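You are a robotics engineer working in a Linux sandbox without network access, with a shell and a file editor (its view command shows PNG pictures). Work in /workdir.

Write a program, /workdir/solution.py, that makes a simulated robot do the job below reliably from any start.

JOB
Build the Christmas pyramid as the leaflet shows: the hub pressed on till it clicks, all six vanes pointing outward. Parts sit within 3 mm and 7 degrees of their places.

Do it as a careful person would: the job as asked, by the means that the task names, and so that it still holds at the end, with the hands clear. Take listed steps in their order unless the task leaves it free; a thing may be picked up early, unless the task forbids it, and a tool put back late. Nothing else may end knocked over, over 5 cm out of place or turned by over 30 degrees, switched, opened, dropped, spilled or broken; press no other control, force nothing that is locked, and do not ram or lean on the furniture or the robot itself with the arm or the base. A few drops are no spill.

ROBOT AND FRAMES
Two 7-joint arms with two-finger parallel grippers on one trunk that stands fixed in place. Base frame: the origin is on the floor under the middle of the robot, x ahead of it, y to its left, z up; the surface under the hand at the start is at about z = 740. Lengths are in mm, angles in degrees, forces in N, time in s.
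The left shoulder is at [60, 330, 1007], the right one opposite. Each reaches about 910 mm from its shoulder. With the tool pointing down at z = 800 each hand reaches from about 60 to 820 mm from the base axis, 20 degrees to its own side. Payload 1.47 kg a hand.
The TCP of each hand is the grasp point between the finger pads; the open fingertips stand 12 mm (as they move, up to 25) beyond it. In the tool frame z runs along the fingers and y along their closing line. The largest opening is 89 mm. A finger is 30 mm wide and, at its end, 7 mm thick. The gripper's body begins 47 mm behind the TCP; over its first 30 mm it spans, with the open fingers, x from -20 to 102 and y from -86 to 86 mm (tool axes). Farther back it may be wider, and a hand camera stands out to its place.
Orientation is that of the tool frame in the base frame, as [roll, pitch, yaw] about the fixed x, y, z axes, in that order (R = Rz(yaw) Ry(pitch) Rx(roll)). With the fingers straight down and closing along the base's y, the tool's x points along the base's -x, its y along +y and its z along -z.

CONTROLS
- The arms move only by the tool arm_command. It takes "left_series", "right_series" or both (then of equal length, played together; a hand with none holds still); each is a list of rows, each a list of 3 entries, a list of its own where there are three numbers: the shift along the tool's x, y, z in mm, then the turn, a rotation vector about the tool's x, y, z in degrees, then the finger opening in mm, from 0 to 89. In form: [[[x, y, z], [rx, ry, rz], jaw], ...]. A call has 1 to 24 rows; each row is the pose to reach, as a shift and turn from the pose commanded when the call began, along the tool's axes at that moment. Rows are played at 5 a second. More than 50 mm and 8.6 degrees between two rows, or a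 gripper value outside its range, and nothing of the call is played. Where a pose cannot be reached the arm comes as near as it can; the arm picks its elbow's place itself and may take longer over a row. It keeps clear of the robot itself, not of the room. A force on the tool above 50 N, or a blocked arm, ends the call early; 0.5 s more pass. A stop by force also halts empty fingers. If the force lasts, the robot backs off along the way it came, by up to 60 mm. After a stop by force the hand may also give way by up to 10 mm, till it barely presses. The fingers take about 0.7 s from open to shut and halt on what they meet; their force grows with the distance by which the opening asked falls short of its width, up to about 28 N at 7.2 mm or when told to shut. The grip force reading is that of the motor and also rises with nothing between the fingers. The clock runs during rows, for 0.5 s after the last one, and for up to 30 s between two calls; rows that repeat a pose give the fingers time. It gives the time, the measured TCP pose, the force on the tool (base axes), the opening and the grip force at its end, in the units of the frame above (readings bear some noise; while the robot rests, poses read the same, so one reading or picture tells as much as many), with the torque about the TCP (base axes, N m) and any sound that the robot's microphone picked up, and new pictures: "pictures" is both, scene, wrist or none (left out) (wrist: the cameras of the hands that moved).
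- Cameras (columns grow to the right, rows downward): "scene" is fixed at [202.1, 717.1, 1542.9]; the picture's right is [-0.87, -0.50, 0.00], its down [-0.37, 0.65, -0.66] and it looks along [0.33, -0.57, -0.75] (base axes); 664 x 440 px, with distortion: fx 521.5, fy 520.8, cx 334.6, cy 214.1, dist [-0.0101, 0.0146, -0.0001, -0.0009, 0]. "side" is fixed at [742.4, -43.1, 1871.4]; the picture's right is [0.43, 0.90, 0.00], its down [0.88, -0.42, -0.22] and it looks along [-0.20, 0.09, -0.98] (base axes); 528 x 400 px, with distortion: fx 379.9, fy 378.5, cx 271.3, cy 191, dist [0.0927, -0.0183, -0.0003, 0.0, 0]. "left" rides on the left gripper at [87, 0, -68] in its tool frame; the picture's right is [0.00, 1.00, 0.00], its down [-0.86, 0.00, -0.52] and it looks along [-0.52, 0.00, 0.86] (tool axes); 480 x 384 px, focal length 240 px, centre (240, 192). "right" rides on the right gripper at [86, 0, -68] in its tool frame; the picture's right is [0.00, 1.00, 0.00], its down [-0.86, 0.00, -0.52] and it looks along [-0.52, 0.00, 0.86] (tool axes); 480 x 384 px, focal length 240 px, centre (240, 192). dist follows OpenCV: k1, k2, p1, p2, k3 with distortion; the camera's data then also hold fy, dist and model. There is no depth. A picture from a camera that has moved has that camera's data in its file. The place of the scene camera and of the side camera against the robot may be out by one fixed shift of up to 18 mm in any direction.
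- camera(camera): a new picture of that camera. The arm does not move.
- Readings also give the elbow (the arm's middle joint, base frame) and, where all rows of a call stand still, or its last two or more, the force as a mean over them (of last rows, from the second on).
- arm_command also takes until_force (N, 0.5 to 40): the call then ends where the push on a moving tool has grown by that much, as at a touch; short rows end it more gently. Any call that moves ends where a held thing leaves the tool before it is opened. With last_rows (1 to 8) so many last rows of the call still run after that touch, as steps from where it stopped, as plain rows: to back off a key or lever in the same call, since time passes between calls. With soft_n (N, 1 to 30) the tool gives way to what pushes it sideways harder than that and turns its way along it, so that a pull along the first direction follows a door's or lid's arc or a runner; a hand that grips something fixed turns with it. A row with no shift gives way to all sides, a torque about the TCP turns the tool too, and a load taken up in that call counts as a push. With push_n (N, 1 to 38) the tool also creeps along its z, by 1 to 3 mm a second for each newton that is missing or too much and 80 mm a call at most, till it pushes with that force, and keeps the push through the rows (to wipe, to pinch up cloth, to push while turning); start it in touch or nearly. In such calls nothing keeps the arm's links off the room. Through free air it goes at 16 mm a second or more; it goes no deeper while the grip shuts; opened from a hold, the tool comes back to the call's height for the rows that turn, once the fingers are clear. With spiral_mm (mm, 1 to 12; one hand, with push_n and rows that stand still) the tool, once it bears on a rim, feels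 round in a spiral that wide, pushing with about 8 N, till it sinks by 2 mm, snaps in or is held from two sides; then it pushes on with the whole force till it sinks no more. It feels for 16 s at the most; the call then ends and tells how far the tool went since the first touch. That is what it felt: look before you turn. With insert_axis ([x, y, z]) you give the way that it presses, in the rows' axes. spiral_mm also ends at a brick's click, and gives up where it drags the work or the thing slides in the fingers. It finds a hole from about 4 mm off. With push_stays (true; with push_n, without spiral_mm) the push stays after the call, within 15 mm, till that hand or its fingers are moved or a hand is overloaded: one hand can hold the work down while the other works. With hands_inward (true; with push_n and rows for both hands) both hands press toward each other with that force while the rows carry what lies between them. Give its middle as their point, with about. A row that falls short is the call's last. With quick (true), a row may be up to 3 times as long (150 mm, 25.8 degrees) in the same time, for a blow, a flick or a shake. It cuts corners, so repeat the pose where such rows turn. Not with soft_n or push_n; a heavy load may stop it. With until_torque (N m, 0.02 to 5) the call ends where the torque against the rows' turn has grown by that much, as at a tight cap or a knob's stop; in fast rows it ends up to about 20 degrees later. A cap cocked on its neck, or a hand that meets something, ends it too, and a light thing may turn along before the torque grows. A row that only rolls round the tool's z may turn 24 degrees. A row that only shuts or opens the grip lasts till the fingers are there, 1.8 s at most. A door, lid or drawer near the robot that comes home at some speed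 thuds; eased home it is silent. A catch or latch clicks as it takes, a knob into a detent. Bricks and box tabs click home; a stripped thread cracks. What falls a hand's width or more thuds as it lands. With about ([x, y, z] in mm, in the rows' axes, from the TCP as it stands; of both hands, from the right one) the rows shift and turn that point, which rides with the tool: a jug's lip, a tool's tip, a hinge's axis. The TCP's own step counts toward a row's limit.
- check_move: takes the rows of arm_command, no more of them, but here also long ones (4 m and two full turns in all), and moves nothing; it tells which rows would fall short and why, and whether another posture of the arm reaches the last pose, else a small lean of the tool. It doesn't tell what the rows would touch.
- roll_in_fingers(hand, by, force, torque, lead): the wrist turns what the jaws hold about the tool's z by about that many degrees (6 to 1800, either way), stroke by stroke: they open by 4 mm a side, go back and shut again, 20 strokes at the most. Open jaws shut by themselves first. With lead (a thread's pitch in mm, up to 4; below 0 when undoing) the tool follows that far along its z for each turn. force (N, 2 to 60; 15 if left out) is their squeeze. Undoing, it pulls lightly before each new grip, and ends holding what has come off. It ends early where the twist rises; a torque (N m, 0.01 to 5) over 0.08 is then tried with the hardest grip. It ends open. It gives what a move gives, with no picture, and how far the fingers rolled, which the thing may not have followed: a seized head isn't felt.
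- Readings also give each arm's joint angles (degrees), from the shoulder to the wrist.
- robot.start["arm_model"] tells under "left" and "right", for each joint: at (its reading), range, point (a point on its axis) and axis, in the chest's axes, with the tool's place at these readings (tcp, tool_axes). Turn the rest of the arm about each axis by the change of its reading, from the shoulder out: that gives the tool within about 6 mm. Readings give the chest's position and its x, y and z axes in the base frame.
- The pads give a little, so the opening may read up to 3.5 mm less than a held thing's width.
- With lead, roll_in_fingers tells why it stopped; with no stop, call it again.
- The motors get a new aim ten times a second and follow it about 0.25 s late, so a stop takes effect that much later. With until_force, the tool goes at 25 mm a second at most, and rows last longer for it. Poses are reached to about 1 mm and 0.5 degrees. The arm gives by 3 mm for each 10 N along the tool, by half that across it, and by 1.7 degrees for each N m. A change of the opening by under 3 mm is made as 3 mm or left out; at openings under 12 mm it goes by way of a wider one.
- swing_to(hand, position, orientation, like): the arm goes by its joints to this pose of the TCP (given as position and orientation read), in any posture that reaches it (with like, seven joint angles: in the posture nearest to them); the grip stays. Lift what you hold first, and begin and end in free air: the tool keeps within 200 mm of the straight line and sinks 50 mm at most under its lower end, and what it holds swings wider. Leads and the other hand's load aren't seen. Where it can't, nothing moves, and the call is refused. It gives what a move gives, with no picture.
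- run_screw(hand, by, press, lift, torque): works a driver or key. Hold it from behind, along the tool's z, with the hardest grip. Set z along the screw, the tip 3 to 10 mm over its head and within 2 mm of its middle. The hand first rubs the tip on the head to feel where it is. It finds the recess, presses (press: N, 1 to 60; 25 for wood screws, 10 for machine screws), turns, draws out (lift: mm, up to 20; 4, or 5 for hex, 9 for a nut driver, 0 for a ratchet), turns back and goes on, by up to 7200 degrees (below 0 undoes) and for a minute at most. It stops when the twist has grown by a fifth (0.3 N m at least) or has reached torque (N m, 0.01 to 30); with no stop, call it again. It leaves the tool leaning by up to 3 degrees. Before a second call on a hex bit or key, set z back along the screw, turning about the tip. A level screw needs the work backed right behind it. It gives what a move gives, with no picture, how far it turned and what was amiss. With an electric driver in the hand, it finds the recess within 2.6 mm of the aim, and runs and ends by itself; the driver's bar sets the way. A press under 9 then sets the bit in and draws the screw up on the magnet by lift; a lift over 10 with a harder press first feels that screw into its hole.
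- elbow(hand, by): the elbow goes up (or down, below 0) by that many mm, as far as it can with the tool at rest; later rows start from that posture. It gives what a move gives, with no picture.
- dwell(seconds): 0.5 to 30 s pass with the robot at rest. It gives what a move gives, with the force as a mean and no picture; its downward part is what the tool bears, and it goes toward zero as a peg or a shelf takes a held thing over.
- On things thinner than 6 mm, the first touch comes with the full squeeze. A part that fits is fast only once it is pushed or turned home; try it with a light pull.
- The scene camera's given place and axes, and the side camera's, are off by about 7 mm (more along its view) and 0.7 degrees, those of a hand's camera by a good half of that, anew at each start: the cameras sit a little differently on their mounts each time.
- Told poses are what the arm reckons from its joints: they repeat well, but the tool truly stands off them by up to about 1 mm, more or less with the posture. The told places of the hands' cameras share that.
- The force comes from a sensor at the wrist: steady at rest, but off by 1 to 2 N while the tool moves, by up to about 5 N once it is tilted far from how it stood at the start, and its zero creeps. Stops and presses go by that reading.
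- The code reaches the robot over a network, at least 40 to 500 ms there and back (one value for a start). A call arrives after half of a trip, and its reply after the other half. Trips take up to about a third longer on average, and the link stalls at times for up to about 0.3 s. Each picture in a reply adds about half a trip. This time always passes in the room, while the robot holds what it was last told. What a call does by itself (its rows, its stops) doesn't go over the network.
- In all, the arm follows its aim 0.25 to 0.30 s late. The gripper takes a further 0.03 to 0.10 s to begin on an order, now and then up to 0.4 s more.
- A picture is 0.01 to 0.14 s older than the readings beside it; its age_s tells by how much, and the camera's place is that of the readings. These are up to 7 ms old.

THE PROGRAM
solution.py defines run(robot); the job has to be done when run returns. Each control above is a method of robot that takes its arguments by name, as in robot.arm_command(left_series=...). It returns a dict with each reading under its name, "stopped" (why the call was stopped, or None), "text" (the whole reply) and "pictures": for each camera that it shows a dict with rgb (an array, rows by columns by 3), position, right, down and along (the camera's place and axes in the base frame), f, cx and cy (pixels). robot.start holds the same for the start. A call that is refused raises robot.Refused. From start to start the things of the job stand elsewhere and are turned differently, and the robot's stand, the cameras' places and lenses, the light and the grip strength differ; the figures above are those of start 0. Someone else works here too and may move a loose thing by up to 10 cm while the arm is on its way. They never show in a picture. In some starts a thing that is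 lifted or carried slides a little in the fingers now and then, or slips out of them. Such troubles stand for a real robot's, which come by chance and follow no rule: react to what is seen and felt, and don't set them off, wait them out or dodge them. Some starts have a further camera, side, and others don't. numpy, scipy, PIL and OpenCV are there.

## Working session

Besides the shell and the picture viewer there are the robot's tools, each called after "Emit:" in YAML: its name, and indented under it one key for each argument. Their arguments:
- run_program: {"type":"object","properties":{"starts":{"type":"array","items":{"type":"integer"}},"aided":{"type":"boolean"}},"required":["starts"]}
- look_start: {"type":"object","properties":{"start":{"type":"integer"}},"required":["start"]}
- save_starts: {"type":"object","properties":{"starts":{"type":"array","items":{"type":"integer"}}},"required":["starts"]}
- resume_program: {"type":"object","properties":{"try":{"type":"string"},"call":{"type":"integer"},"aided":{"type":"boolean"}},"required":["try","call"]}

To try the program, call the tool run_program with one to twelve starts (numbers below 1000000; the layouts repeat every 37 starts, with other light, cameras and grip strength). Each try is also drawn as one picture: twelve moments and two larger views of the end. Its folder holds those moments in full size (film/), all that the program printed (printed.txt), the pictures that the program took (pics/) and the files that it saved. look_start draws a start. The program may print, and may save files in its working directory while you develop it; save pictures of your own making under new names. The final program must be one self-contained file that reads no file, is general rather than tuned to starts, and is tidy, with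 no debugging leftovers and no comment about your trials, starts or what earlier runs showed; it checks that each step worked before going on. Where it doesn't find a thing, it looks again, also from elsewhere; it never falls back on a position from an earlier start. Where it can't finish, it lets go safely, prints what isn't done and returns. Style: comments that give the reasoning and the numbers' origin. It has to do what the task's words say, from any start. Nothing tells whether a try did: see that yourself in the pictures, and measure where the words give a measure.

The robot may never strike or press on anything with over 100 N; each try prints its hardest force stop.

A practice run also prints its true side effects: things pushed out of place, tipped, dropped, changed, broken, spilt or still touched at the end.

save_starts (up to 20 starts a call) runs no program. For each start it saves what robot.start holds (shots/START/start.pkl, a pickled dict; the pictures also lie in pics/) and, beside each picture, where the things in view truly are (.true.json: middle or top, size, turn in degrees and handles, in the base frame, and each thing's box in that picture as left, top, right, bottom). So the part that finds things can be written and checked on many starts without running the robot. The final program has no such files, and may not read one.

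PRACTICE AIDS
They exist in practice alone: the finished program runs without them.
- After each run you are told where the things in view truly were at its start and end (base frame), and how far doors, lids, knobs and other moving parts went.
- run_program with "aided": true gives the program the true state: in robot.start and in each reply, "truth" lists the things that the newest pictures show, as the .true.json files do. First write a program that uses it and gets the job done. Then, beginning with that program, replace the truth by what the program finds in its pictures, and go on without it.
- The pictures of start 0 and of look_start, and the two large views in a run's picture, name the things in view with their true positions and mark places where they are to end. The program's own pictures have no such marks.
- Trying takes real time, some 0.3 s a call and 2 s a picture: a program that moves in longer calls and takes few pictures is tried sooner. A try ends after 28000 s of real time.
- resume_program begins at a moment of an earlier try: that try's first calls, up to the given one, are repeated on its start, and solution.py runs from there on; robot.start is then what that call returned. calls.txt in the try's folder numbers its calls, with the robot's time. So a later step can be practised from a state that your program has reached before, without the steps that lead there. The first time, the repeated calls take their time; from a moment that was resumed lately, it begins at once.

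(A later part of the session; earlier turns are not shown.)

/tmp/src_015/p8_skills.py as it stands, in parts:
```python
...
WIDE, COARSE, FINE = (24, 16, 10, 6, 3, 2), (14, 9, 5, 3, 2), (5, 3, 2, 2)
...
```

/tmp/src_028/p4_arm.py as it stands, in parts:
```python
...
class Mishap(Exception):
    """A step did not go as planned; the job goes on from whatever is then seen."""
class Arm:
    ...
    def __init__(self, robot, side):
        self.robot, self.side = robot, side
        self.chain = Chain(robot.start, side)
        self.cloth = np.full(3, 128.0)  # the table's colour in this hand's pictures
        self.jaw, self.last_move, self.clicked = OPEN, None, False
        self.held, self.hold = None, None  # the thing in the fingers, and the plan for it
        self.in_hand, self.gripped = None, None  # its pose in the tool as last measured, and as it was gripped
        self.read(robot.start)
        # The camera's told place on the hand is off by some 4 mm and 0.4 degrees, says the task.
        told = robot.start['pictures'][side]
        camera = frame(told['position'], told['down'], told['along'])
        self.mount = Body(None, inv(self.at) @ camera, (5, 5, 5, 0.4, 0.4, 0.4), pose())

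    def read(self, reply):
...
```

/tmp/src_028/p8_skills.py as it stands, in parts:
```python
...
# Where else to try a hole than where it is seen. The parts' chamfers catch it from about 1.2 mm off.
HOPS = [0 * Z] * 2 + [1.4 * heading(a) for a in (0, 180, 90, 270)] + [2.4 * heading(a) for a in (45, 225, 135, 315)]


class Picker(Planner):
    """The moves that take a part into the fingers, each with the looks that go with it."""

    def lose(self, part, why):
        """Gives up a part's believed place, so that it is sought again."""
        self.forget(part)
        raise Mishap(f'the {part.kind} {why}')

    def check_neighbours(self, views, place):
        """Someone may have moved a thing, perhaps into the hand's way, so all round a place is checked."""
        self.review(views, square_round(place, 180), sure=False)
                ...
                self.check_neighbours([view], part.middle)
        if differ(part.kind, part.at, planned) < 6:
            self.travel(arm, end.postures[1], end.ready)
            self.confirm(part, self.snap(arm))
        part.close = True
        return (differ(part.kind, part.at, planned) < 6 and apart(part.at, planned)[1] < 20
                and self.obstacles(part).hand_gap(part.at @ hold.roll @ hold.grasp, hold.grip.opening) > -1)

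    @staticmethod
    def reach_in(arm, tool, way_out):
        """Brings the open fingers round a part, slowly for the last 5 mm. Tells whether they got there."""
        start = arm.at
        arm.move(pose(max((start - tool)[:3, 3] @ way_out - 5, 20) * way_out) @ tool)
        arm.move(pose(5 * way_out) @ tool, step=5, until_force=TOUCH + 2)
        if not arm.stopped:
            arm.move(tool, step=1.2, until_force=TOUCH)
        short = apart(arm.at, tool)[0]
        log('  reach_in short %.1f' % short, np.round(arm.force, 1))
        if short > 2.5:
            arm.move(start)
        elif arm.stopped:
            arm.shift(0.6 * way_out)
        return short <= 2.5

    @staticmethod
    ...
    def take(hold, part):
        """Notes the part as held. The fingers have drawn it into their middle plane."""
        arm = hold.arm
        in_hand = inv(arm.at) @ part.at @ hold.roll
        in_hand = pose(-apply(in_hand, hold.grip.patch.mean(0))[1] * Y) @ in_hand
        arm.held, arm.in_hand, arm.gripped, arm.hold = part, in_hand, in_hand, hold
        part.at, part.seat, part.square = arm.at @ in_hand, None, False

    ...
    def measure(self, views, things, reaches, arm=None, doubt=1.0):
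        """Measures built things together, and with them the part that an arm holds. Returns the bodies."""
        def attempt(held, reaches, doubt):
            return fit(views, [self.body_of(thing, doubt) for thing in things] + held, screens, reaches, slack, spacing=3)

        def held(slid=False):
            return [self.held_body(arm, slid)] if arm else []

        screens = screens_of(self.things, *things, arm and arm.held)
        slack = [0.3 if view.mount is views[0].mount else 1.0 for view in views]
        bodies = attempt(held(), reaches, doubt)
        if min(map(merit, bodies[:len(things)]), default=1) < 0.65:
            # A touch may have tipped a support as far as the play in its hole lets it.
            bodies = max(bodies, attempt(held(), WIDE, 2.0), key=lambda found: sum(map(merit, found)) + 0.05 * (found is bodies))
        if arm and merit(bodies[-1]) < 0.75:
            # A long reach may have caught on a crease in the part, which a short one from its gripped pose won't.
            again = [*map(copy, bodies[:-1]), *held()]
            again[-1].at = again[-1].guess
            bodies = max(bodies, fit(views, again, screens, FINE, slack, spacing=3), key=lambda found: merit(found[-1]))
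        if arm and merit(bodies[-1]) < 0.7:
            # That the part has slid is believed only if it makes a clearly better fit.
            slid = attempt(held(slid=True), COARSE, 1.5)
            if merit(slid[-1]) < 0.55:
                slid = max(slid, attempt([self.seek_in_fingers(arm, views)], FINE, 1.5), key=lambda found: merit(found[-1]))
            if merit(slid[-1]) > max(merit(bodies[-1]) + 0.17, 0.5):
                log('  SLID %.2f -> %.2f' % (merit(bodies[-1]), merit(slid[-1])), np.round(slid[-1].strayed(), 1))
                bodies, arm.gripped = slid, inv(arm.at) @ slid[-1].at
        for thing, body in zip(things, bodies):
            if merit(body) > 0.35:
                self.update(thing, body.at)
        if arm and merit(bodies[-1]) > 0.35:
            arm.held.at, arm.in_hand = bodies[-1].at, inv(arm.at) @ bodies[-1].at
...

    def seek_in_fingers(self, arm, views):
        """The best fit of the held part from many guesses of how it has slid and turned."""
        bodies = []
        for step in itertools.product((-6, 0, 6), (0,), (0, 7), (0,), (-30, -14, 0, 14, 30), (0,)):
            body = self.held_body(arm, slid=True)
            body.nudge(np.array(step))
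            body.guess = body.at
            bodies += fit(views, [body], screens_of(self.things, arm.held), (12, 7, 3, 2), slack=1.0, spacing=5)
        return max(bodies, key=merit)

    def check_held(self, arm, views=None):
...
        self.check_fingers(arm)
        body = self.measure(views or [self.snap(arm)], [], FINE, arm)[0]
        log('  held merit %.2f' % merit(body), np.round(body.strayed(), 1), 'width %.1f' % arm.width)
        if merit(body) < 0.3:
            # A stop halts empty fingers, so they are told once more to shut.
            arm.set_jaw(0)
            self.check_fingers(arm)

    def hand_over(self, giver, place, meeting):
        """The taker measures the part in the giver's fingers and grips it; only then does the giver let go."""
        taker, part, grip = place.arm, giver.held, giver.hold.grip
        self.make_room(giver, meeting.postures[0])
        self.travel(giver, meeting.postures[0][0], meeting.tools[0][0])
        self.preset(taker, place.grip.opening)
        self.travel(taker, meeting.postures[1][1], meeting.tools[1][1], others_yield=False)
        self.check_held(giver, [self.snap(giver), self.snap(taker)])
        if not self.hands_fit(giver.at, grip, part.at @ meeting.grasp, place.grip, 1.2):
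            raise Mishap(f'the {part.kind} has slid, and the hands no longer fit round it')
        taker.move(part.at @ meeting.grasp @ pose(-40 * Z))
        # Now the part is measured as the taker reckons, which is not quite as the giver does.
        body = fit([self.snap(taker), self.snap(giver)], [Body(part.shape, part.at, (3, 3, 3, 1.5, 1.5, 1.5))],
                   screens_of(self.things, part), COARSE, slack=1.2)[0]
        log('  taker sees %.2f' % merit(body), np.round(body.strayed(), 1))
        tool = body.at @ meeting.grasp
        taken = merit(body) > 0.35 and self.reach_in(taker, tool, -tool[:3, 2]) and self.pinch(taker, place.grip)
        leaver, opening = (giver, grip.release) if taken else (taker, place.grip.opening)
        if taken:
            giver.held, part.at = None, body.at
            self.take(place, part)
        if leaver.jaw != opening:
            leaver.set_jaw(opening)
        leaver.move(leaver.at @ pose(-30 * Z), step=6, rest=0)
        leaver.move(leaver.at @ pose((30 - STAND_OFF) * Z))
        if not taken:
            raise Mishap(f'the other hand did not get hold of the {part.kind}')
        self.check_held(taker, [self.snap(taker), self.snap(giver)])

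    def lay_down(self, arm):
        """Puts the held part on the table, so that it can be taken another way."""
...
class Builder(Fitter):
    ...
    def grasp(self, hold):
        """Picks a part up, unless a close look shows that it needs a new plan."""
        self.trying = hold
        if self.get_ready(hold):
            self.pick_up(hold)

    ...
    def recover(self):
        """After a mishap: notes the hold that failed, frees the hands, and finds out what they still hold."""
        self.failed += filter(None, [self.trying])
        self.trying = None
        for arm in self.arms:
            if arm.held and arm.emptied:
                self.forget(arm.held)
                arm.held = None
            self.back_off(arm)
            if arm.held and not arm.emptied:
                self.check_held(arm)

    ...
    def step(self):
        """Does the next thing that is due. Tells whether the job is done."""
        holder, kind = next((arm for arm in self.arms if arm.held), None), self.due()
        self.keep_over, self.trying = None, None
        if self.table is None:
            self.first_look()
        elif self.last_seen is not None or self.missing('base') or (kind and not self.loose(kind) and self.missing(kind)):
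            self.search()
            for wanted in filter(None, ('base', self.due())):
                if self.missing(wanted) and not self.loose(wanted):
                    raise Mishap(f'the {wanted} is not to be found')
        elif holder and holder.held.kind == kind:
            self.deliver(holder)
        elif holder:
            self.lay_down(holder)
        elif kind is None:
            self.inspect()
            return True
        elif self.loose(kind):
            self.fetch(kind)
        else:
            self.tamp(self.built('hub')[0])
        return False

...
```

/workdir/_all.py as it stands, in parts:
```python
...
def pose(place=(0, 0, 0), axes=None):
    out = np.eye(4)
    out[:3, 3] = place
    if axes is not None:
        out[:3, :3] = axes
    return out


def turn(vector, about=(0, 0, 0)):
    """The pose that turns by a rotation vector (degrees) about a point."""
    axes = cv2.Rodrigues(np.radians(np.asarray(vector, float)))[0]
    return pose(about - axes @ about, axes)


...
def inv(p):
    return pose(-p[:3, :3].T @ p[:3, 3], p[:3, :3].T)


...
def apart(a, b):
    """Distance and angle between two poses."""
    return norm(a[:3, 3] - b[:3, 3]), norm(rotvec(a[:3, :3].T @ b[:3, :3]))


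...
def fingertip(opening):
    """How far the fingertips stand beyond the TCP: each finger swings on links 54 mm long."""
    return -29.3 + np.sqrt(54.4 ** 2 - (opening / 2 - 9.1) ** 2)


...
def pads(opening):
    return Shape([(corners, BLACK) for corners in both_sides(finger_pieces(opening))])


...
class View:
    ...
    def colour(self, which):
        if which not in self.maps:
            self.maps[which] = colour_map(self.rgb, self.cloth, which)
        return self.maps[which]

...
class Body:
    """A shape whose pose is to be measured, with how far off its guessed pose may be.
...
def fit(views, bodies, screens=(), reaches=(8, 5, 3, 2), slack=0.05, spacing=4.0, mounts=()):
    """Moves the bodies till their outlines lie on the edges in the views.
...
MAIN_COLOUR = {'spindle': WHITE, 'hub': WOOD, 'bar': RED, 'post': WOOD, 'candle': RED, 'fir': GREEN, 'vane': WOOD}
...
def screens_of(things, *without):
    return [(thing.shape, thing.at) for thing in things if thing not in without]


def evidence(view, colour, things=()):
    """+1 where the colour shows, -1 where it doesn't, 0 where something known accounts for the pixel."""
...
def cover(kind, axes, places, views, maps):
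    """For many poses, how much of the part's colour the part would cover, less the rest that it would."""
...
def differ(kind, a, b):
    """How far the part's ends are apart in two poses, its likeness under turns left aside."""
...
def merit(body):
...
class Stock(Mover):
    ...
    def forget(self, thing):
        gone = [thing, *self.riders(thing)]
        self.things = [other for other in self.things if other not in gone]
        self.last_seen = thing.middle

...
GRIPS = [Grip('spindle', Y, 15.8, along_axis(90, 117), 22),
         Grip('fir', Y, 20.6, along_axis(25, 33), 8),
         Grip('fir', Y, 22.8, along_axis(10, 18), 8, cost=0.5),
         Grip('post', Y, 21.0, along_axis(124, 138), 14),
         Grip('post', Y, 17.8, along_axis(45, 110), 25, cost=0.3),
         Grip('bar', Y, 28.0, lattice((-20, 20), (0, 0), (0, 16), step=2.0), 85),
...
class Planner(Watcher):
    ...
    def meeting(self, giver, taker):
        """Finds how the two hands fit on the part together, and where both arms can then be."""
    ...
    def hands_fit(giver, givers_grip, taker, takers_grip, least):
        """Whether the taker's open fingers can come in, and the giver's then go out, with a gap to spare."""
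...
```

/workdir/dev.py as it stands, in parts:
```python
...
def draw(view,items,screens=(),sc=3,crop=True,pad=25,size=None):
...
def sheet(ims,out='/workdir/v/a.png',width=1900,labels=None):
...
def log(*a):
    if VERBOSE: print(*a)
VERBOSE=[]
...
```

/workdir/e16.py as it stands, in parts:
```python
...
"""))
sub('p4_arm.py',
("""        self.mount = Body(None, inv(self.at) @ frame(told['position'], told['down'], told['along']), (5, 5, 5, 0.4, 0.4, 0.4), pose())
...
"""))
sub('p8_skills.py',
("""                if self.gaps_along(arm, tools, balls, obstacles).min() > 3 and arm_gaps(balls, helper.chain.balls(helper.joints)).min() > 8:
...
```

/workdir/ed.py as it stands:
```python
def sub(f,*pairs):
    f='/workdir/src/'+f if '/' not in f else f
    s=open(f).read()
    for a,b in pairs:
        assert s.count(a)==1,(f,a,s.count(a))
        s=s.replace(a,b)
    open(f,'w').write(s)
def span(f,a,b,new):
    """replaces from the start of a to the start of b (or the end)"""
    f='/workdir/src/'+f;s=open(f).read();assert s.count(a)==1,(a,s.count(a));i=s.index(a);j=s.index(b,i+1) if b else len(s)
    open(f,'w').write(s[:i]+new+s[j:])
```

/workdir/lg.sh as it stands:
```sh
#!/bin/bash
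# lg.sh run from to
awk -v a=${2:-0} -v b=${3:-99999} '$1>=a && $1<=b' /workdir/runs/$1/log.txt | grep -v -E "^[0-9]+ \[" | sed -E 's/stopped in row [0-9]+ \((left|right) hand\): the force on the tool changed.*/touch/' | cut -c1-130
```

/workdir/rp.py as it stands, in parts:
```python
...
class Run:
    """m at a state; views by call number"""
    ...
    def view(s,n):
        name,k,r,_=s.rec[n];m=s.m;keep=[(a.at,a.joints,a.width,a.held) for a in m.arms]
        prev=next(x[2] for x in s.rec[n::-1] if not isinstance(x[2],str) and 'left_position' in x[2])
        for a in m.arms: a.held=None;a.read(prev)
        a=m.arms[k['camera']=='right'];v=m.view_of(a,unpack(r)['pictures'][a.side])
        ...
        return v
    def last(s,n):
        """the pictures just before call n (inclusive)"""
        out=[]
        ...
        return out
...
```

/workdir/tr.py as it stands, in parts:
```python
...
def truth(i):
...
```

View /workdir/v/a.png

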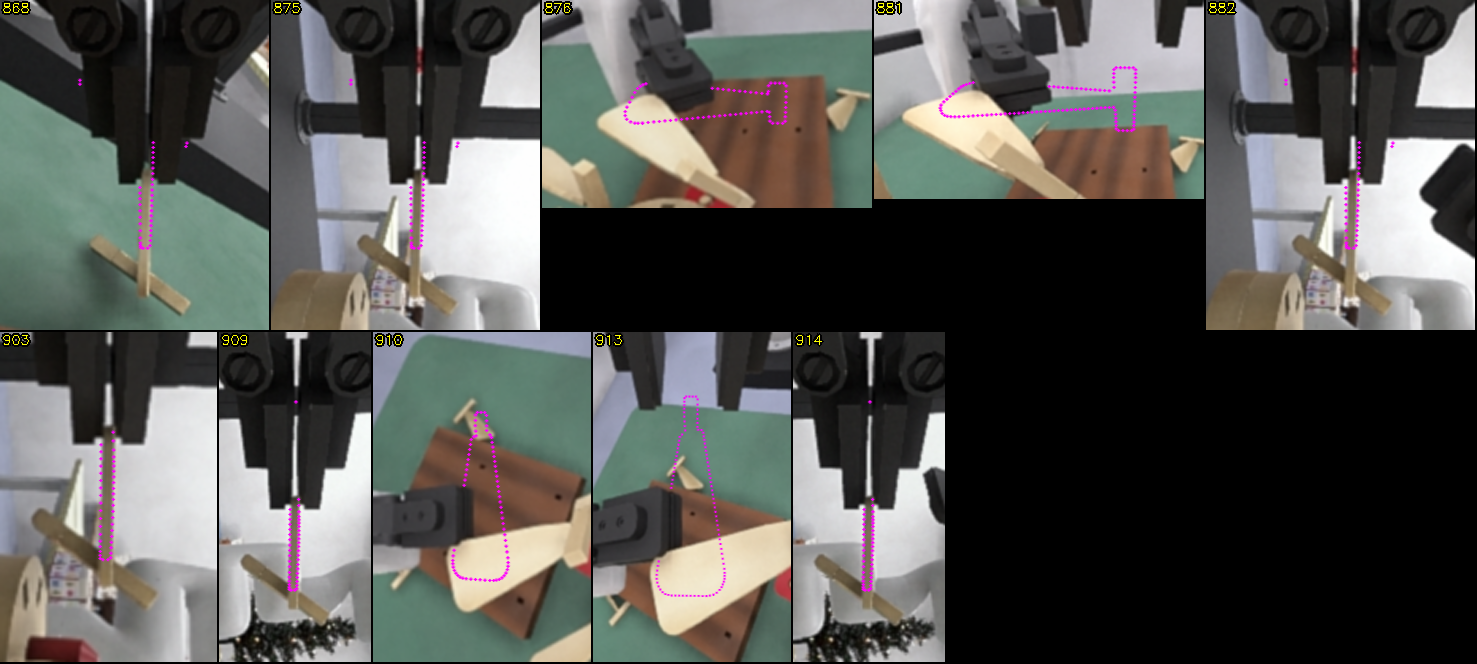

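```bash
cd /workdir && export OMP_NUM_THREADS=1 OPENBLAS_NUM_THREADS=1 && cat > e17.py <<'E'
from ed import *
span('p8_skills.py',"    def seek_in_fingers(self","    def check_held(self",'''    def seek_in_fingers(self, arm, views):
        """The best fit of the held part from many guesses of how it has slid, or swung about the pads.

        Small slides are all tried by their edges. Of the large ones, only those are that leave some
        of the gripped patch between the pads, and cover most of the part's colour.
        """
        def slides(xs, zs, degrees):
            moves = [pose((x, 0, z)) @ turn(a * Y, (tip - 10) * Z) for x, z, a in itertools.product(xs, zs, degrees)]
            return np.array(moves) @ arm.gripped

        part, tip, bodies = arm.held, fingertip(arm.width), []
        others, shown = [thing for thing in self.things if thing is not part], [view for view in views if not view.earlier]
        large = slides(range(-15, 16, 3), range(-6, 22, 3), range(-150, 151, 6))
        patches_ = arm.hold.grip.patch[::2] @ large[:, :3, :3].transpose(0, 2, 1) + large[:, None, :3, 3]
        large = arm.at @ large[((np.abs(patches_[..., 0]) < 16) & (np.abs(patches_[..., 2] - tip + 19) < 20)).any(1)]
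        maps, guesses = [evidence(view, MAIN_COLOUR[part.kind], others) for view in shown], []
        for at in large[np.argsort(-cover(part.kind, large[:, :3, :3], large[:, :3, 3], shown, maps))[:100]]:
            if len(guesses) < 8 and all(differ(part.kind, at, other) > 6 for other in guesses):
                guesses.append(at)
        for at in [*guesses, *arm.at @ slides((-6, 0, 6), (0, 7), (-30, -14, 0, 14, 30))]:
            body = Body(part.shape, at, SLID, inv(at) @ arm.at @ pose((tip - 10) * Z))
            body.shape_in = lambda view: None if view.earlier else part.shape
            bodies += fit(views, [body], screens_of(others), (12, 7, 3, 2), slack=1.0, spacing=5)
        # Of two good fits, the one that accounts for more of the picture is the better.
        return max(bodies, key=lambda body: body.support * body.length / (body.length + 100))

''')
sub('p8_skills.py',
("""    @staticmethod
    def held_body(arm, slid=False):
        \"\"\"A held part is as it was gripped, unless it has slid; that it does in the plane of the pads.\"\"\"
        body = Body(arm.held.shape, arm.at @ arm.gripped, (3, 0.7, 3, 1.5, 7, 1.5) if slid else (0.6, 0.4, 0.6, 0.7, 0.9, 0.7),
                    inv(arm.gripped) @ pose((fingertip(arm.width) - 10) * Z))
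        body.at = arm.held.at.copy()
        body.shape_in = lambda view: None if view.earlier else body.shape
        return body
""","""    @staticmethod
    def held_body(arm, doubt, at=None):
        \"\"\"The held part as a body to measure: as it was gripped, or else as it is guessed to be.\"\"\"
        guess = arm.at @ arm.gripped if at is None else at
        body = Body(arm.held.shape, guess, doubt, inv(guess) @ arm.at @ pose((fingertip(arm.width) - 10) * Z))
        body.at = arm.held.at if at is None else at
        body.shape_in = lambda view: None if view.earlier else body.shape
        return body
"""),
("""            body = Body(part.shape, at, SLID, inv(at) @ arm.at @ pose((tip - 10) * Z))
            body.shape_in = lambda view: None if view.earlier else part.shape
            bodies += fit(views, [body], screens_of(others), (12, 7, 3, 2), slack=1.0, spacing=5)
""","""            bodies += fit(views, [self.held_body(arm, SLID, at)], screens_of(others), (12, 7, 3, 2), slack=1.0, spacing=5)
"""),
("""        patches_ = arm.hold.grip.patch[::2] @ large[:, :3, :3].transpose(0, 2, 1) + large[:, None, :3, 3]
        large = arm.at @ large[((np.abs(patches_[..., 0]) < 16) & (np.abs(patches_[..., 2] - tip + 19) < 20)).any(1)]
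""","""        patch = arm.hold.grip.patch[::2] @ large[:, :3, :3].transpose(0, 2, 1) + large[:, None, :3, 3]
        large = arm.at @ large[((np.abs(patch[..., 0]) < 16) & (np.abs(patch[..., 2] - tip + 19) < 20)).any(1)]
"""),
("""        def held(slid=False):
            return [self.held_body(arm, slid)] if arm else []
""","""        def held(doubt=FIRM):
            return [self.held_body(arm, doubt)] if arm else []
"""),
("""            again = [*map(copy, bodies[:-1]), *held()]
            again[-1].at = again[-1].guess
""","""            again = [*map(copy, bodies[:-1]), self.held_body(arm, FIRM, arm.at @ arm.gripped)]
"""),
("""            slid = attempt(held(slid=True), COARSE, 1.5)
            if merit(slid[-1]) < 0.55:
""","""            slid = attempt(held(SLID), COARSE, 1.5)
            if merit(slid[-1]) < 0.65:
"""),
("""HOPS = [0 * Z] * 2""","""HOPS = [0 * Z] * 2"""),
("""

class Picker(Planner):""","""# The doubt of a held part's pose, along and about the tool's axes. If it slides, it does so in the pads' plane.
FIRM, SLID = (0.6, 0.4, 0.6, 0.7, 0.9, 0.7), (3, 0.7, 3, 1.5, 7, 1.5)


class Picker(Planner):"""),
("""        if not self.hands_fit(giver.at, grip, part.at @ meeting.grasp, place.grip, 1.2):
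            raise Mishap(f'the {part.kind} has slid, and the hands no longer fit round it')
""","""        distance, degrees = apart(part.at @ meeting.grasp, meeting.tools[1][0])
        if distance > 20 or degrees > 20 or not self.hands_fit(giver.at, grip, part.at @ meeting.grasp, place.grip, 1.2):
            raise Mishap(f'the {part.kind} has slid, and the other hand needs a new way to it')
"""),
("""        arm.held, arm.in_hand, arm.gripped, arm.hold = part, in_hand, in_hand, hold
""","""        arm.held, arm.in_hand, arm.gripped, arm.hold, arm.mishaps = part, in_hand, in_hand, hold, 0
"""),
("""        elif holder and holder.held.kind == kind:
""","""        elif holder and holder.held.kind == kind and holder.mishaps % 8 < 4:
"""),
("""        elif holder:
            self.lay_down(holder)
""","""        elif holder:
            # The part is not due yet, or has failed four times in this grasp and is to be taken anew.
            self.lay_down(holder)
"""),
("""        for arm in self.arms:
            if arm.held and arm.emptied:
                self.forget(arm.held)
""","""        for arm in self.arms:
            arm.mishaps += 1
            if arm.held and arm.emptied:
                self.forget(arm.held)
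"""))
sub('p4_arm.py',("""        self.read(robot.start)
""","""        self.mishaps = 0  # since it was gripped
        self.read(robot.start)
"""))
E
python e17.py && cat > q26.py <<'E'
from rp import *
import dev
dev.VERBOSE.append(1)
R=Run('028_start138');ims=[];L=[]
for n,pre in ((868,864),(876,868),(910,903),(930,923)):
    m=R.at(n);a=next(a for a in m.arms if a.held);a.gripped=a.in_hand;vs=[R.view(c) for c in R.last(n)]
    t=time.time();b=m.measure(vs,[],FINE,a)[0];print(n,merit(b),time.time()-t)
    for v in vs: ims.append(draw(v,[(a.held.shape,a.held.at)],size=260,pad=45));L.append(n)
sheet(ims,labels=L,width=1500)
E
python q26.py
```

```text
  SLID 0.55 -> 0.80 [ 4.5 -0.7  5.   1.3 -4.4  2.5]
868 0.7961351604100445 1.3179354667663574
  SLID 0.25 -> 0.90 [-1.  -0.4 11.3  0.1 -2.6  1.4]
876 0.8994063814953996 2.085200786590576
  SLID 0.39 -> 0.91 [ 12.   -0.2   6.1  -0.9 -11.8   1.6]
910 0.9103372295041342 2.0062365531921387
  SLID 0.37 -> 0.75 [ 8.9 -0.5  4.5  0.7 -5.7  1.6]
930 0.7455146662227556 2.035245180130005
```

View /workdir/v/a.png

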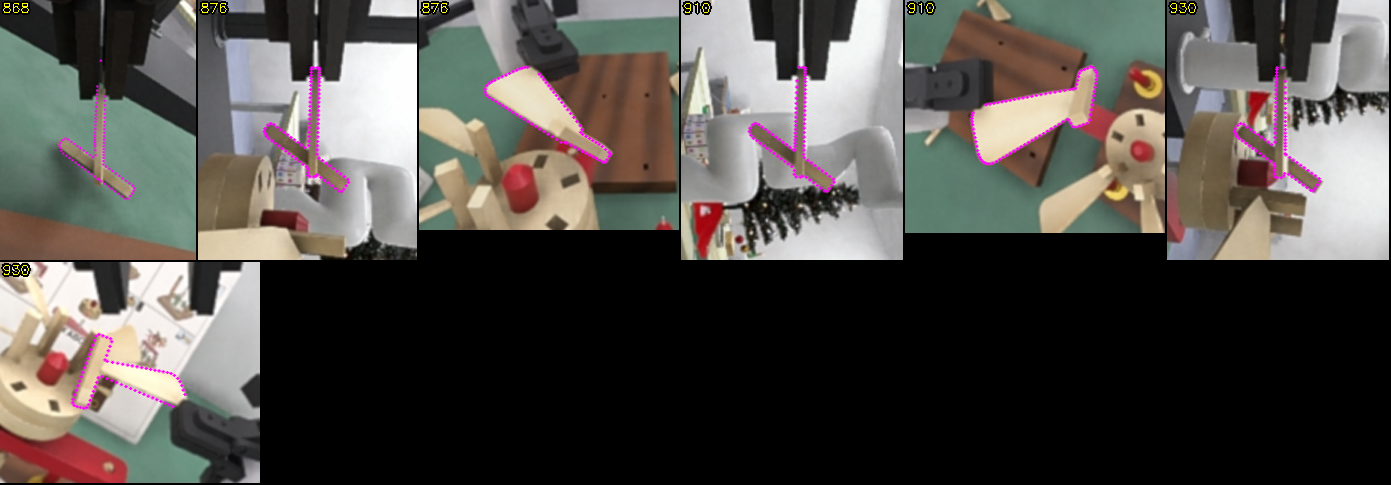

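```bash
cd /workdir && export OMP_NUM_THREADS=1 OPENBLAS_NUM_THREADS=1 && python - <<'E'
from ed import *
sub('p8_skills.py',("holder.mishaps % 8 < 4:","holder.mishaps % 10 < 5:"),
("""            # The part is not due yet, or has failed four times in this grasp and is to be taken anew.
""","""            # The part is not due yet, or has failed five times in this grasp. Putting it down gets five tries too.
"""))
E
cat > q27.py <<'E'
from rp import *
import dev,re
ims=[];L=[];tot=0
for run in sorted(glob.glob('runs/02[3458]*'))[int(sys.argv[1])::2]:
    run=run[5:]
    if run=='028_start138': continue
    todo=[]
    for l in open(f'runs/{run}/log.txt'):
        a=re.match(r'(\d+) held merit ([\d.]+)',l);w=re.match(r'(\d+) work \[([\d. ]+)\]',l)
        if a and float(a[2])<.68: todo.append((int(a[1]),'h'))
        if w and float(w[2].split()[-1])<.62: todo.append((int(w[1]),'w'))
    if not todo: continue
    R=Run(run)
    for n,k in todo[:6]:
        m=R.at(n);a=next((a for a in m.arms if a.held),None)
        if not a or not R.last(n): continue
        a.gripped=a.in_hand;old=a.held.at;R.view(next(i for i in range(8,40) if R.rec[i][0]=='camera'));vs=[R.view(c) for c in R.last(n)]
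        a.hold.grip=min((g for g in GRIPS if g.kind==a.held.kind),key=lambda g:abs(g.width-a.width))
        b=m.measure(vs,[],FINE,a)[0];tot+=1;d=differ(a.held.kind,old,a.held.at)
        if d>2.5:
            print(run,n,k,a.held.kind,'%.2f %.1f'%(merit(b),d),flush=True)
            for v in vs: ims.append(draw(v,[(a.held.shape,a.held.at)],size=200,pad=35));L.append(f'{run[9:]}:{n}')
print(tot)
if ims: sheet(ims,f'/workdir/v/b{sys.argv[1]}.png',labels=L,width=1500)
E
(timeout 560 python q27.py 0 > v/o0.txt 2>&1 &); timeout 560 python q27.py 1 > v/o1.txt 2>&1; sleep 15; cat v/o0.txt v/o1.txt
```

```text
023_start102 50 h vane 0.74 16.5
023_start110 1175 w vane 0.65 4.6
37
48
```

```bash
cd /workdir && ./lg.sh 023_start102 40 75 | cut -c1-110; ./lg.sh 023_start110 1168 1190 | cut -c1-110
```

```text
42 confirm vane merit 0.90 moved 0.5
45 reach_in short 0.6 [ 0. -0.3 0.1]
46 pinch width 2.4 of 2.4 [-0.6 -0.1 3.9]
50 held merit 0.56 [-0.3 -0.2 -0.4 0.1 -0.7 0.1] width 2.4
50 lay_down at [481. 103. 745.]
58 SLID 0.56 -> 0.73 [-0.5 0.1 -0.1 -0.1 1.4 -0.4]
58 held merit 0.73 [-0.5 0.1 -0.1 -0.1 1.4 -0.4] width 2.4
60 ! r touch
62 spindle t=96 cpu 22 1.2 lw16l-30t30(0.1,0.4)-lw16l-30t30(0.1,0.7) [735. 366. 834.] tilt 0
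67 confirm spindle merit 0.89 moved 1.2
71 confirm spindle merit 0.95 moved 1.1
74 reach_in short 0.8 [ 0.2 -0.2 0. ]
75 pinch width 16.0 of 15.8 [ 0.1 -0.3 0.1]
1169 work [0.93 0.73] unsure 0.36 0.20 slip [-0.1 -0.1 0.6 -0.4 -0.5 0.4] h 20.3
1169 line_up off [ 0. -0.2 5.8] [-0.2 0. -0.1]
1172 lower to -2.0 got 0.5 [-0.7 0.6 2.9]
1175 work [0.83 0.47] unsure 0.47 0.29 slip [-0.1 -0. 0.5 -0.2 -0.5 0.4] h 0.5
1180 seated merit 0.81 [-0.4 -0.2 0.2] [-0.2 3.3 -1.1]
```

View /workdir/v/b0.png

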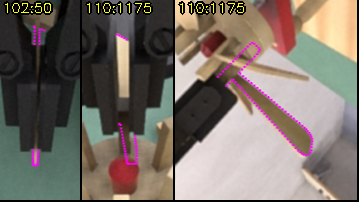

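```bash
cd /workdir && export OMP_NUM_THREADS=1 OPENBLAS_NUM_THREADS=1 && cat > q28.py <<'E'
from rp import *
import dev
dev.VERBOSE.append(1)
for run,ns in (('028_start138',(868,876,910,930)),('023_start102',(50,58)),('023_start110',(1175,))):
  R=Run(run)
  for n in ns:
    m=R.at(n);a=next(a for a in m.arms if a.held);a.gripped=a.in_hand;R.view(next(i for i in range(8,40) if R.rec[i][0]=='camera'));vs=[R.view(c) for c in R.last(n)]
    b0=fit(vs,[m.held_body(a,FIRM)],screens_of(m.things,a.held),FINE,1.0,3)[0]
    b=m.measure(vs,[],FINE,a)[0];print(run,n,'%.2f %.0f -> %.2f %.0f'%(b0.support,b0.length,b.support,b.length))
E
python q28.py | grep -v SLID; grep -h SLID runs/02[3458]*/log.txt | grep -v "^9[0-9][0-9] \|^1[0-9][0-9][0-9] " | cut -c1-70 | head -30
```

```text
028_start138 868 0.70 105 -> 0.89 254
028_start138 876 0.27 333 -> 0.96 479
028_start138 910 0.43 295 -> 0.96 509
028_start138 930 0.42 267 -> 0.79 460
023_start102 50 0.83 59 -> 1.00 87
023_start102 58 1.00 84 -> 1.00 84
023_start110 1175 0.53 258 -> 0.72 265
58 SLID 0.56 -> 0.73 [-0.5 0.1 -0.1 -0.1 1.4 -0.4]
379 SLID 0.20 -> 0.87 [ 7. -0. 2.9 1.8 -23.9 1.6]
267 SLID 0.59 -> 0.79 [ 0.9 0. -0.8 -0. -3.7 -0. ]
190 SLID 0.25 -> 0.66 [-3.1 0.1 -0.7 0. 6. 0. ]
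879 SLID 0.48 -> 0.75 [ 2.5 0.1 0.3 0.6 -1.1 -0.2]
634 SLID 0.15 -> 0.97 [-1.5 0. 7.1 -0.4 -0. 0.2]
885 SLID 0.67 -> 0.85 [-0.7 0.1 6.6 -0.2 0.4 -0.2]
229 SLID 0.40 -> 0.67 [-0.6 0.1 -1.3 0.4 -6. 0.1]
878 SLID 0.62 -> 0.79 [ 1.3 -0.8 1.9 5.4 -0.3 -1.6]
597 SLID 0.35 -> 0.53 [ 1.8 -0.2 1.3 0.5 -4.4 0.8]
617 SLID 0.37 -> 0.69 [ -3. 0.2 0.7 -0.5 -10.7 -0.5]
52 SLID 0.46 -> 0.70 [ 4.7 -0.2 -0.7 -0.4 -9.1 -0.2]
130 SLID 0.66 -> 0.83 [ 1.8 0. -3. -0. -0.1 -0. ]
```

```bash
cd /workdir && grep -n "seek_in_fingers" -n src/*.py && cat q28.py && sed -n '/def measure/,/def seek_in_fingers/p' src/p8_skills.py | head -150
```

```text
src/p8_skills.py:206:                slid = max(slid, attempt([self.seek_in_fingers(arm, views)], FINE, 1.5), key=lambda found: merit(found[-1]))
src/p8_skills.py:217:    def seek_in_fingers(self, arm, views):
from rp import *
import dev
dev.VERBOSE.append(1)
for run,ns in (('028_start138',(868,876,910,930)),('023_start102',(50,58)),('023_start110',(1175,))):
  R=Run(run)
  for n in ns:
    m=R.at(n);a=next(a for a in m.arms if a.held);a.gripped=a.in_hand;R.view(next(i for i in range(8,40) if R.rec[i][0]=='camera'));vs=[R.view(c) for c in R.last(n)]
    b0=fit(vs,[m.held_body(a,FIRM)],screens_of(m.things,a.held),FINE,1.0,3)[0]
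    b=m.measure(vs,[],FINE,a)[0];print(run,n,'%.2f %.0f -> %.2f %.0f'%(b0.support,b0.length,b.support,b.length))
    def measure(self, views, things, reaches, arm=None, doubt=1.0):
        """Measures built things together, and with them the part that an arm holds. Returns the bodies."""
        def attempt(held, reaches, doubt):
            return fit(views, [self.body_of(thing, doubt) for thing in things] + held, screens, reaches, slack, spacing=3)

        def held(doubt=FIRM):
            return [self.held_body(arm, doubt)] if arm else []

        screens = screens_of(self.things, *things, arm and arm.held)
        slack = [0.3 if view.mount is views[0].mount else 1.0 for view in views]
        bodies = attempt(held(), reaches, doubt)
        if min(map(merit, bodies[:len(things)]), default=1) < 0.65:
            # A touch may have tipped a support as far as the play in its hole lets it.
            bodies = max(bodies, attempt(held(), WIDE, 2.0), key=lambda found: sum(map(merit, found)) + 0.05 * (found is bodies))
        if arm and merit(bodies[-1]) < 0.75:
            # A long reach may have caught on a crease in the part, which a short one from its gripped pose won't.
            again = [*map(copy, bodies[:-1]), self.held_body(arm, FIRM, arm.at @ arm.gripped)]
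            bodies = max(bodies, fit(views, again, screens, FINE, slack, spacing=3), key=lambda found: merit(found[-1]))
        if arm and merit(bodies[-1]) < 0.7:
            # That the part has slid is believed only if it makes a clearly better fit.
            slid = attempt(held(SLID), COARSE, 1.5)
            if merit(slid[-1]) < 0.65:
                slid = max(slid, attempt([self.seek_in_fingers(arm, views)], FINE, 1.5), key=lambda found: merit(found[-1]))
            if merit(slid[-1]) > max(merit(bodies[-1]) + 0.17, 0.5):
                log('  SLID %.2f -> %.2f' % (merit(bodies[-1]), merit(slid[-1])), np.round(slid[-1].strayed(), 1))
                bodies, arm.gripped = slid, inv(arm.at) @ slid[-1].at
        for thing, body in zip(things, bodies):
            if merit(body) > 0.35:
                self.update(thing, body.at)
        if arm and merit(bodies[-1]) > 0.35:
            arm.held.at, arm.in_hand = bodies[-1].at, inv(arm.at) @ bodies[-1].at
        return bodies

    def seek_in_fingers(self, arm, views):
```

```bash
cd /workdir && sed -n 215,250p src/p8_skills.py; grep -n "def merit" -A12 src/*.py; cat ed.py; cat mk.sh; cat final.py
```

```text
        return bodies

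    def seek_in_fingers(self, arm, views):
        """The best fit of the held part from many guesses of how it has slid, or swung about the pads.

        Small slides are all tried by their edges. Of the large ones, only those are that leave some
        of the gripped patch between the pads, and cover most of the part's colour.
        """
        def slides(xs, zs, degrees):
            moves = [pose((x, 0, z)) @ turn(a * Y, (tip - 10) * Z) for x, z, a in itertools.product(xs, zs, degrees)]
            return np.array(moves) @ arm.gripped

        part, tip, bodies = arm.held, fingertip(arm.width), []
        others, shown = [thing for thing in self.things if thing is not part], [view for view in views if not view.earlier]
        large = slides(range(-15, 16, 3), range(-6, 22, 3), range(-150, 151, 6))
        patch = arm.hold.grip.patch[::2] @ large[:, :3, :3].transpose(0, 2, 1) + large[:, None, :3, 3]
        large = arm.at @ large[((np.abs(patch[..., 0]) < 16) & (np.abs(patch[..., 2] - tip + 19) < 20)).any(1)]
        maps, guesses = [evidence(view, MAIN_COLOUR[part.kind], others) for view in shown], []
        for at in large[np.argsort(-cover(part.kind, large[:, :3, :3], large[:, :3, 3], shown, maps))[:100]]:
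            if len(guesses) < 8 and all(differ(part.kind, at, other) > 6 for other in guesses):
                guesses.append(at)
        for at in [*guesses, *arm.at @ slides((-6, 0, 6), (0, 7), (-30, -14, 0, 14, 30))]:
            bodies += fit(views, [self.held_body(arm, SLID, at)], screens_of(others), (12, 7, 3, 2), slack=1.0, spacing=5)
        # Of two good fits, the one that accounts for more of the picture is the better.
        return max(bodies, key=lambda body: body.support * body.length / (body.length + 100))

    def check_held(self, arm, views=None):
        """Makes sure that the part is still in the fingers, and measures it there."""
        self.check_fingers(arm)
        body = self.measure(views or [self.snap(arm)], [], FINE, arm)[0]
        log('  held merit %.2f' % merit(body), np.round(body.strayed(), 1), 'width %.1f' % arm.width)
        if merit(body) < 0.3:
            # A stop halts empty fingers, so they are told once more to shut.
            arm.set_jaw(0)
            self.check_fingers(arm)

src/p3b_search.py:244:def merit(body):
src/p3b_search.py-245-    """How well a fitted body matches the pictures: its outline's share on edges, less for a short outline.
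src/p3b_search.py-246-
src/p3b_search.py-247-    Some of a true outline always lacks contrast, and some of a false one meets other things' edges.
src/p3b_search.py-248-    So a fit counts as sure from about 0.7, as believable from 0.5, and as worthless under 0.35.
src/p3b_search.py-249-    """
src/p3b_search.py-250-    return body.support * body.length / (body.length + 30)
src/p3b_search.py-251-
src/p3b_search.py-252-
src/p3b_search.py-253-def overlap(kind, at, thing):
src/p3b_search.py-254-    """The share of a part's surface that lies on or in another thing."""
src/p3b_search.py-255-    return (thing.shape.gaps(apply(inv(thing.at) @ at, patches(kind)[0])).min(1) < 1.5).mean()
src/p3b_search.py-256-
def sub(f,*pairs):
    f='/workdir/src/'+f if '/' not in f else f
    s=open(f).read()
    for a,b in pairs:
        assert s.count(a)==1,(f,a,s.count(a))
        s=s.replace(a,b)
    open(f,'w').write(s)
def span(f,a,b,new):
    """replaces from the start of a to the start of b (or the end)"""
    f='/workdir/src/'+f;s=open(f).read();assert s.count(a)==1,(a,s.count(a));i=s.index(a);j=s.index(b,i+1) if b else len(s)
    open(f,'w').write(s[:i]+new+s[j:])
#!/bin/bash
# usage: mk.sh [extra.py ...]  -> solution.py with the recorder
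cd /workdir; cat src/p*.py "$@" rec.py > solution.py; python -m py_compile solution.py
"""src -> the final file: drops the log statements, and evens out blank lines"""
import ast,glob,re,sys
text='\n\n'.join(open(f).read().strip('\n')+'\n' for f in sorted(glob.glob('/workdir/src/p*.py')))
lines=text.split('\n');drop=set()
def is_log(n): return isinstance(n,ast.Expr) and isinstance(n.value,ast.Call) and getattr(n.value.func,'id','')=='log'
for n in ast.walk(ast.parse(text)):
    if is_log(n) or (isinstance(n,ast.If) and not n.orelse and all(map(is_log,n.body))): drop|=set(range(n.lineno-1,n.end_lineno))
text='\n'.join(l for k,l in enumerate(lines) if k not in drop)
tree=ast.parse(text)
assert not re.search(r'\blog\(|TRACE|\b_time\b|\b_sh\(|\bshow\(',text.replace('np.log(',''))
open(sys.argv[1] if len(sys.argv)>1 else '/workdir/v/final.py','w').write(text)
# unused names
names={}
for n in ast.walk(tree):
    k=n.id if isinstance(n,ast.Name) and isinstance(n.ctx,ast.Load) else n.attr if isinstance(n,ast.Attribute) and isinstance(n.ctx,ast.Load) else None
    if k: names[k]=names.get(k,0)+1
for n in ast.walk(tree):
    k=n.name if isinstance(n,(ast.FunctionDef,ast.ClassDef)) else n.attr if isinstance(n,ast.Attribute) and isinstance(n.ctx,ast.Store) else n.id if isinstance(n,ast.Name) and isinstance(n.ctx,ast.Store) else (n.asname or n.name) if isinstance(n,ast.alias) else None
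    if k and k not in names and k not in('_','__init__','run'): print('never used:',k,n.lineno)
    if isinstance(n,ast.FunctionDef):
        used={m.id for m in ast.walk(n) if isinstance(m,ast.Name) and isinstance(m.ctx,ast.Load)}
        for k in {m.id for m in ast.walk(n) if isinstance(m,ast.Name) and isinstance(m.ctx,ast.Store)}|{a.arg for a in n.args.args}:
            if k not in used and k!='_': print('unused in',n.name,':',k)
L=text.split('\n');print(len(L),'lines;',{w:sum(len(l)>w for l in L) for w in (120,125,130,140)})
```

```bash
cd /workdir && cat > e18.py <<'E'
from ed import *
sub('p8_skills.py',("""                slid = max(slid, attempt([self.seek_in_fingers(arm, views)], FINE, 1.5), key=lambda found: merit(found[-1]))
""","""                # Among so many guesses a short outline finds some edges by chance, so it takes a long one.
                sought = attempt([self.seek_in_fingers(arm, views)], FINE, 1.5)
                if sought[-1].length > 120 and merit(sought[-1]) > merit(slid[-1]):
                    slid = sought
"""))
E
python e18.py && ./mk.sh && python final.py && export OMP_NUM_THREADS=1 OPENBLAS_NUM_THREADS=1 && (timeout 550 python smoke.py 1 > v/s1.txt 2>&1 & timeout 550 python q28.py 2>&1 | tail -20; wait; tail -5 v/s1.txt)
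```

```text
unused in shape_in : _view
3254 lines; {120: 47, 125: 19, 130: 0, 140: 0}
  SLID 0.55 -> 0.80 [ 4.5 -0.7  5.   1.3 -4.4  2.5]
028_start138 868 0.70 105 -> 0.89 254
  SLID 0.25 -> 0.90 [-1.  -0.4 11.3  0.1 -2.6  1.4]
028_start138 876 0.27 333 -> 0.96 479
  SLID 0.39 -> 0.91 [ 12.   -0.2   6.1  -0.9 -11.8   1.6]
028_start138 910 0.43 295 -> 0.96 509
  SLID 0.37 -> 0.75 [ 8.9 -0.5  4.5  0.7 -5.7  1.6]
028_start138 930 0.42 267 -> 0.79 460
023_start102 50 0.83 59 -> 0.83 59
023_start102 58 1.00 84 -> 1.00 84
  SLID 0.48 -> 0.65 [-1.  -0.2 -5.4  4.4  0.3  0.6]
023_start110 1175 0.53 258 -> 0.72 265
1 True [] t 1700 cpu 131 rescue vane rw9l-50t37(1.3,1.7) False [872. -44. 7|  lay_down at [ 570. -586.  745.]|drag [-90.   0.   0.] rw20l-15t15(0.3,0.9)|search [] [626.67 -42.08 760.9 ]
```

```bash
cd /workdir && cp -r src /tmp/src_029 && ./mk.sh
```

```text
(no output)
```

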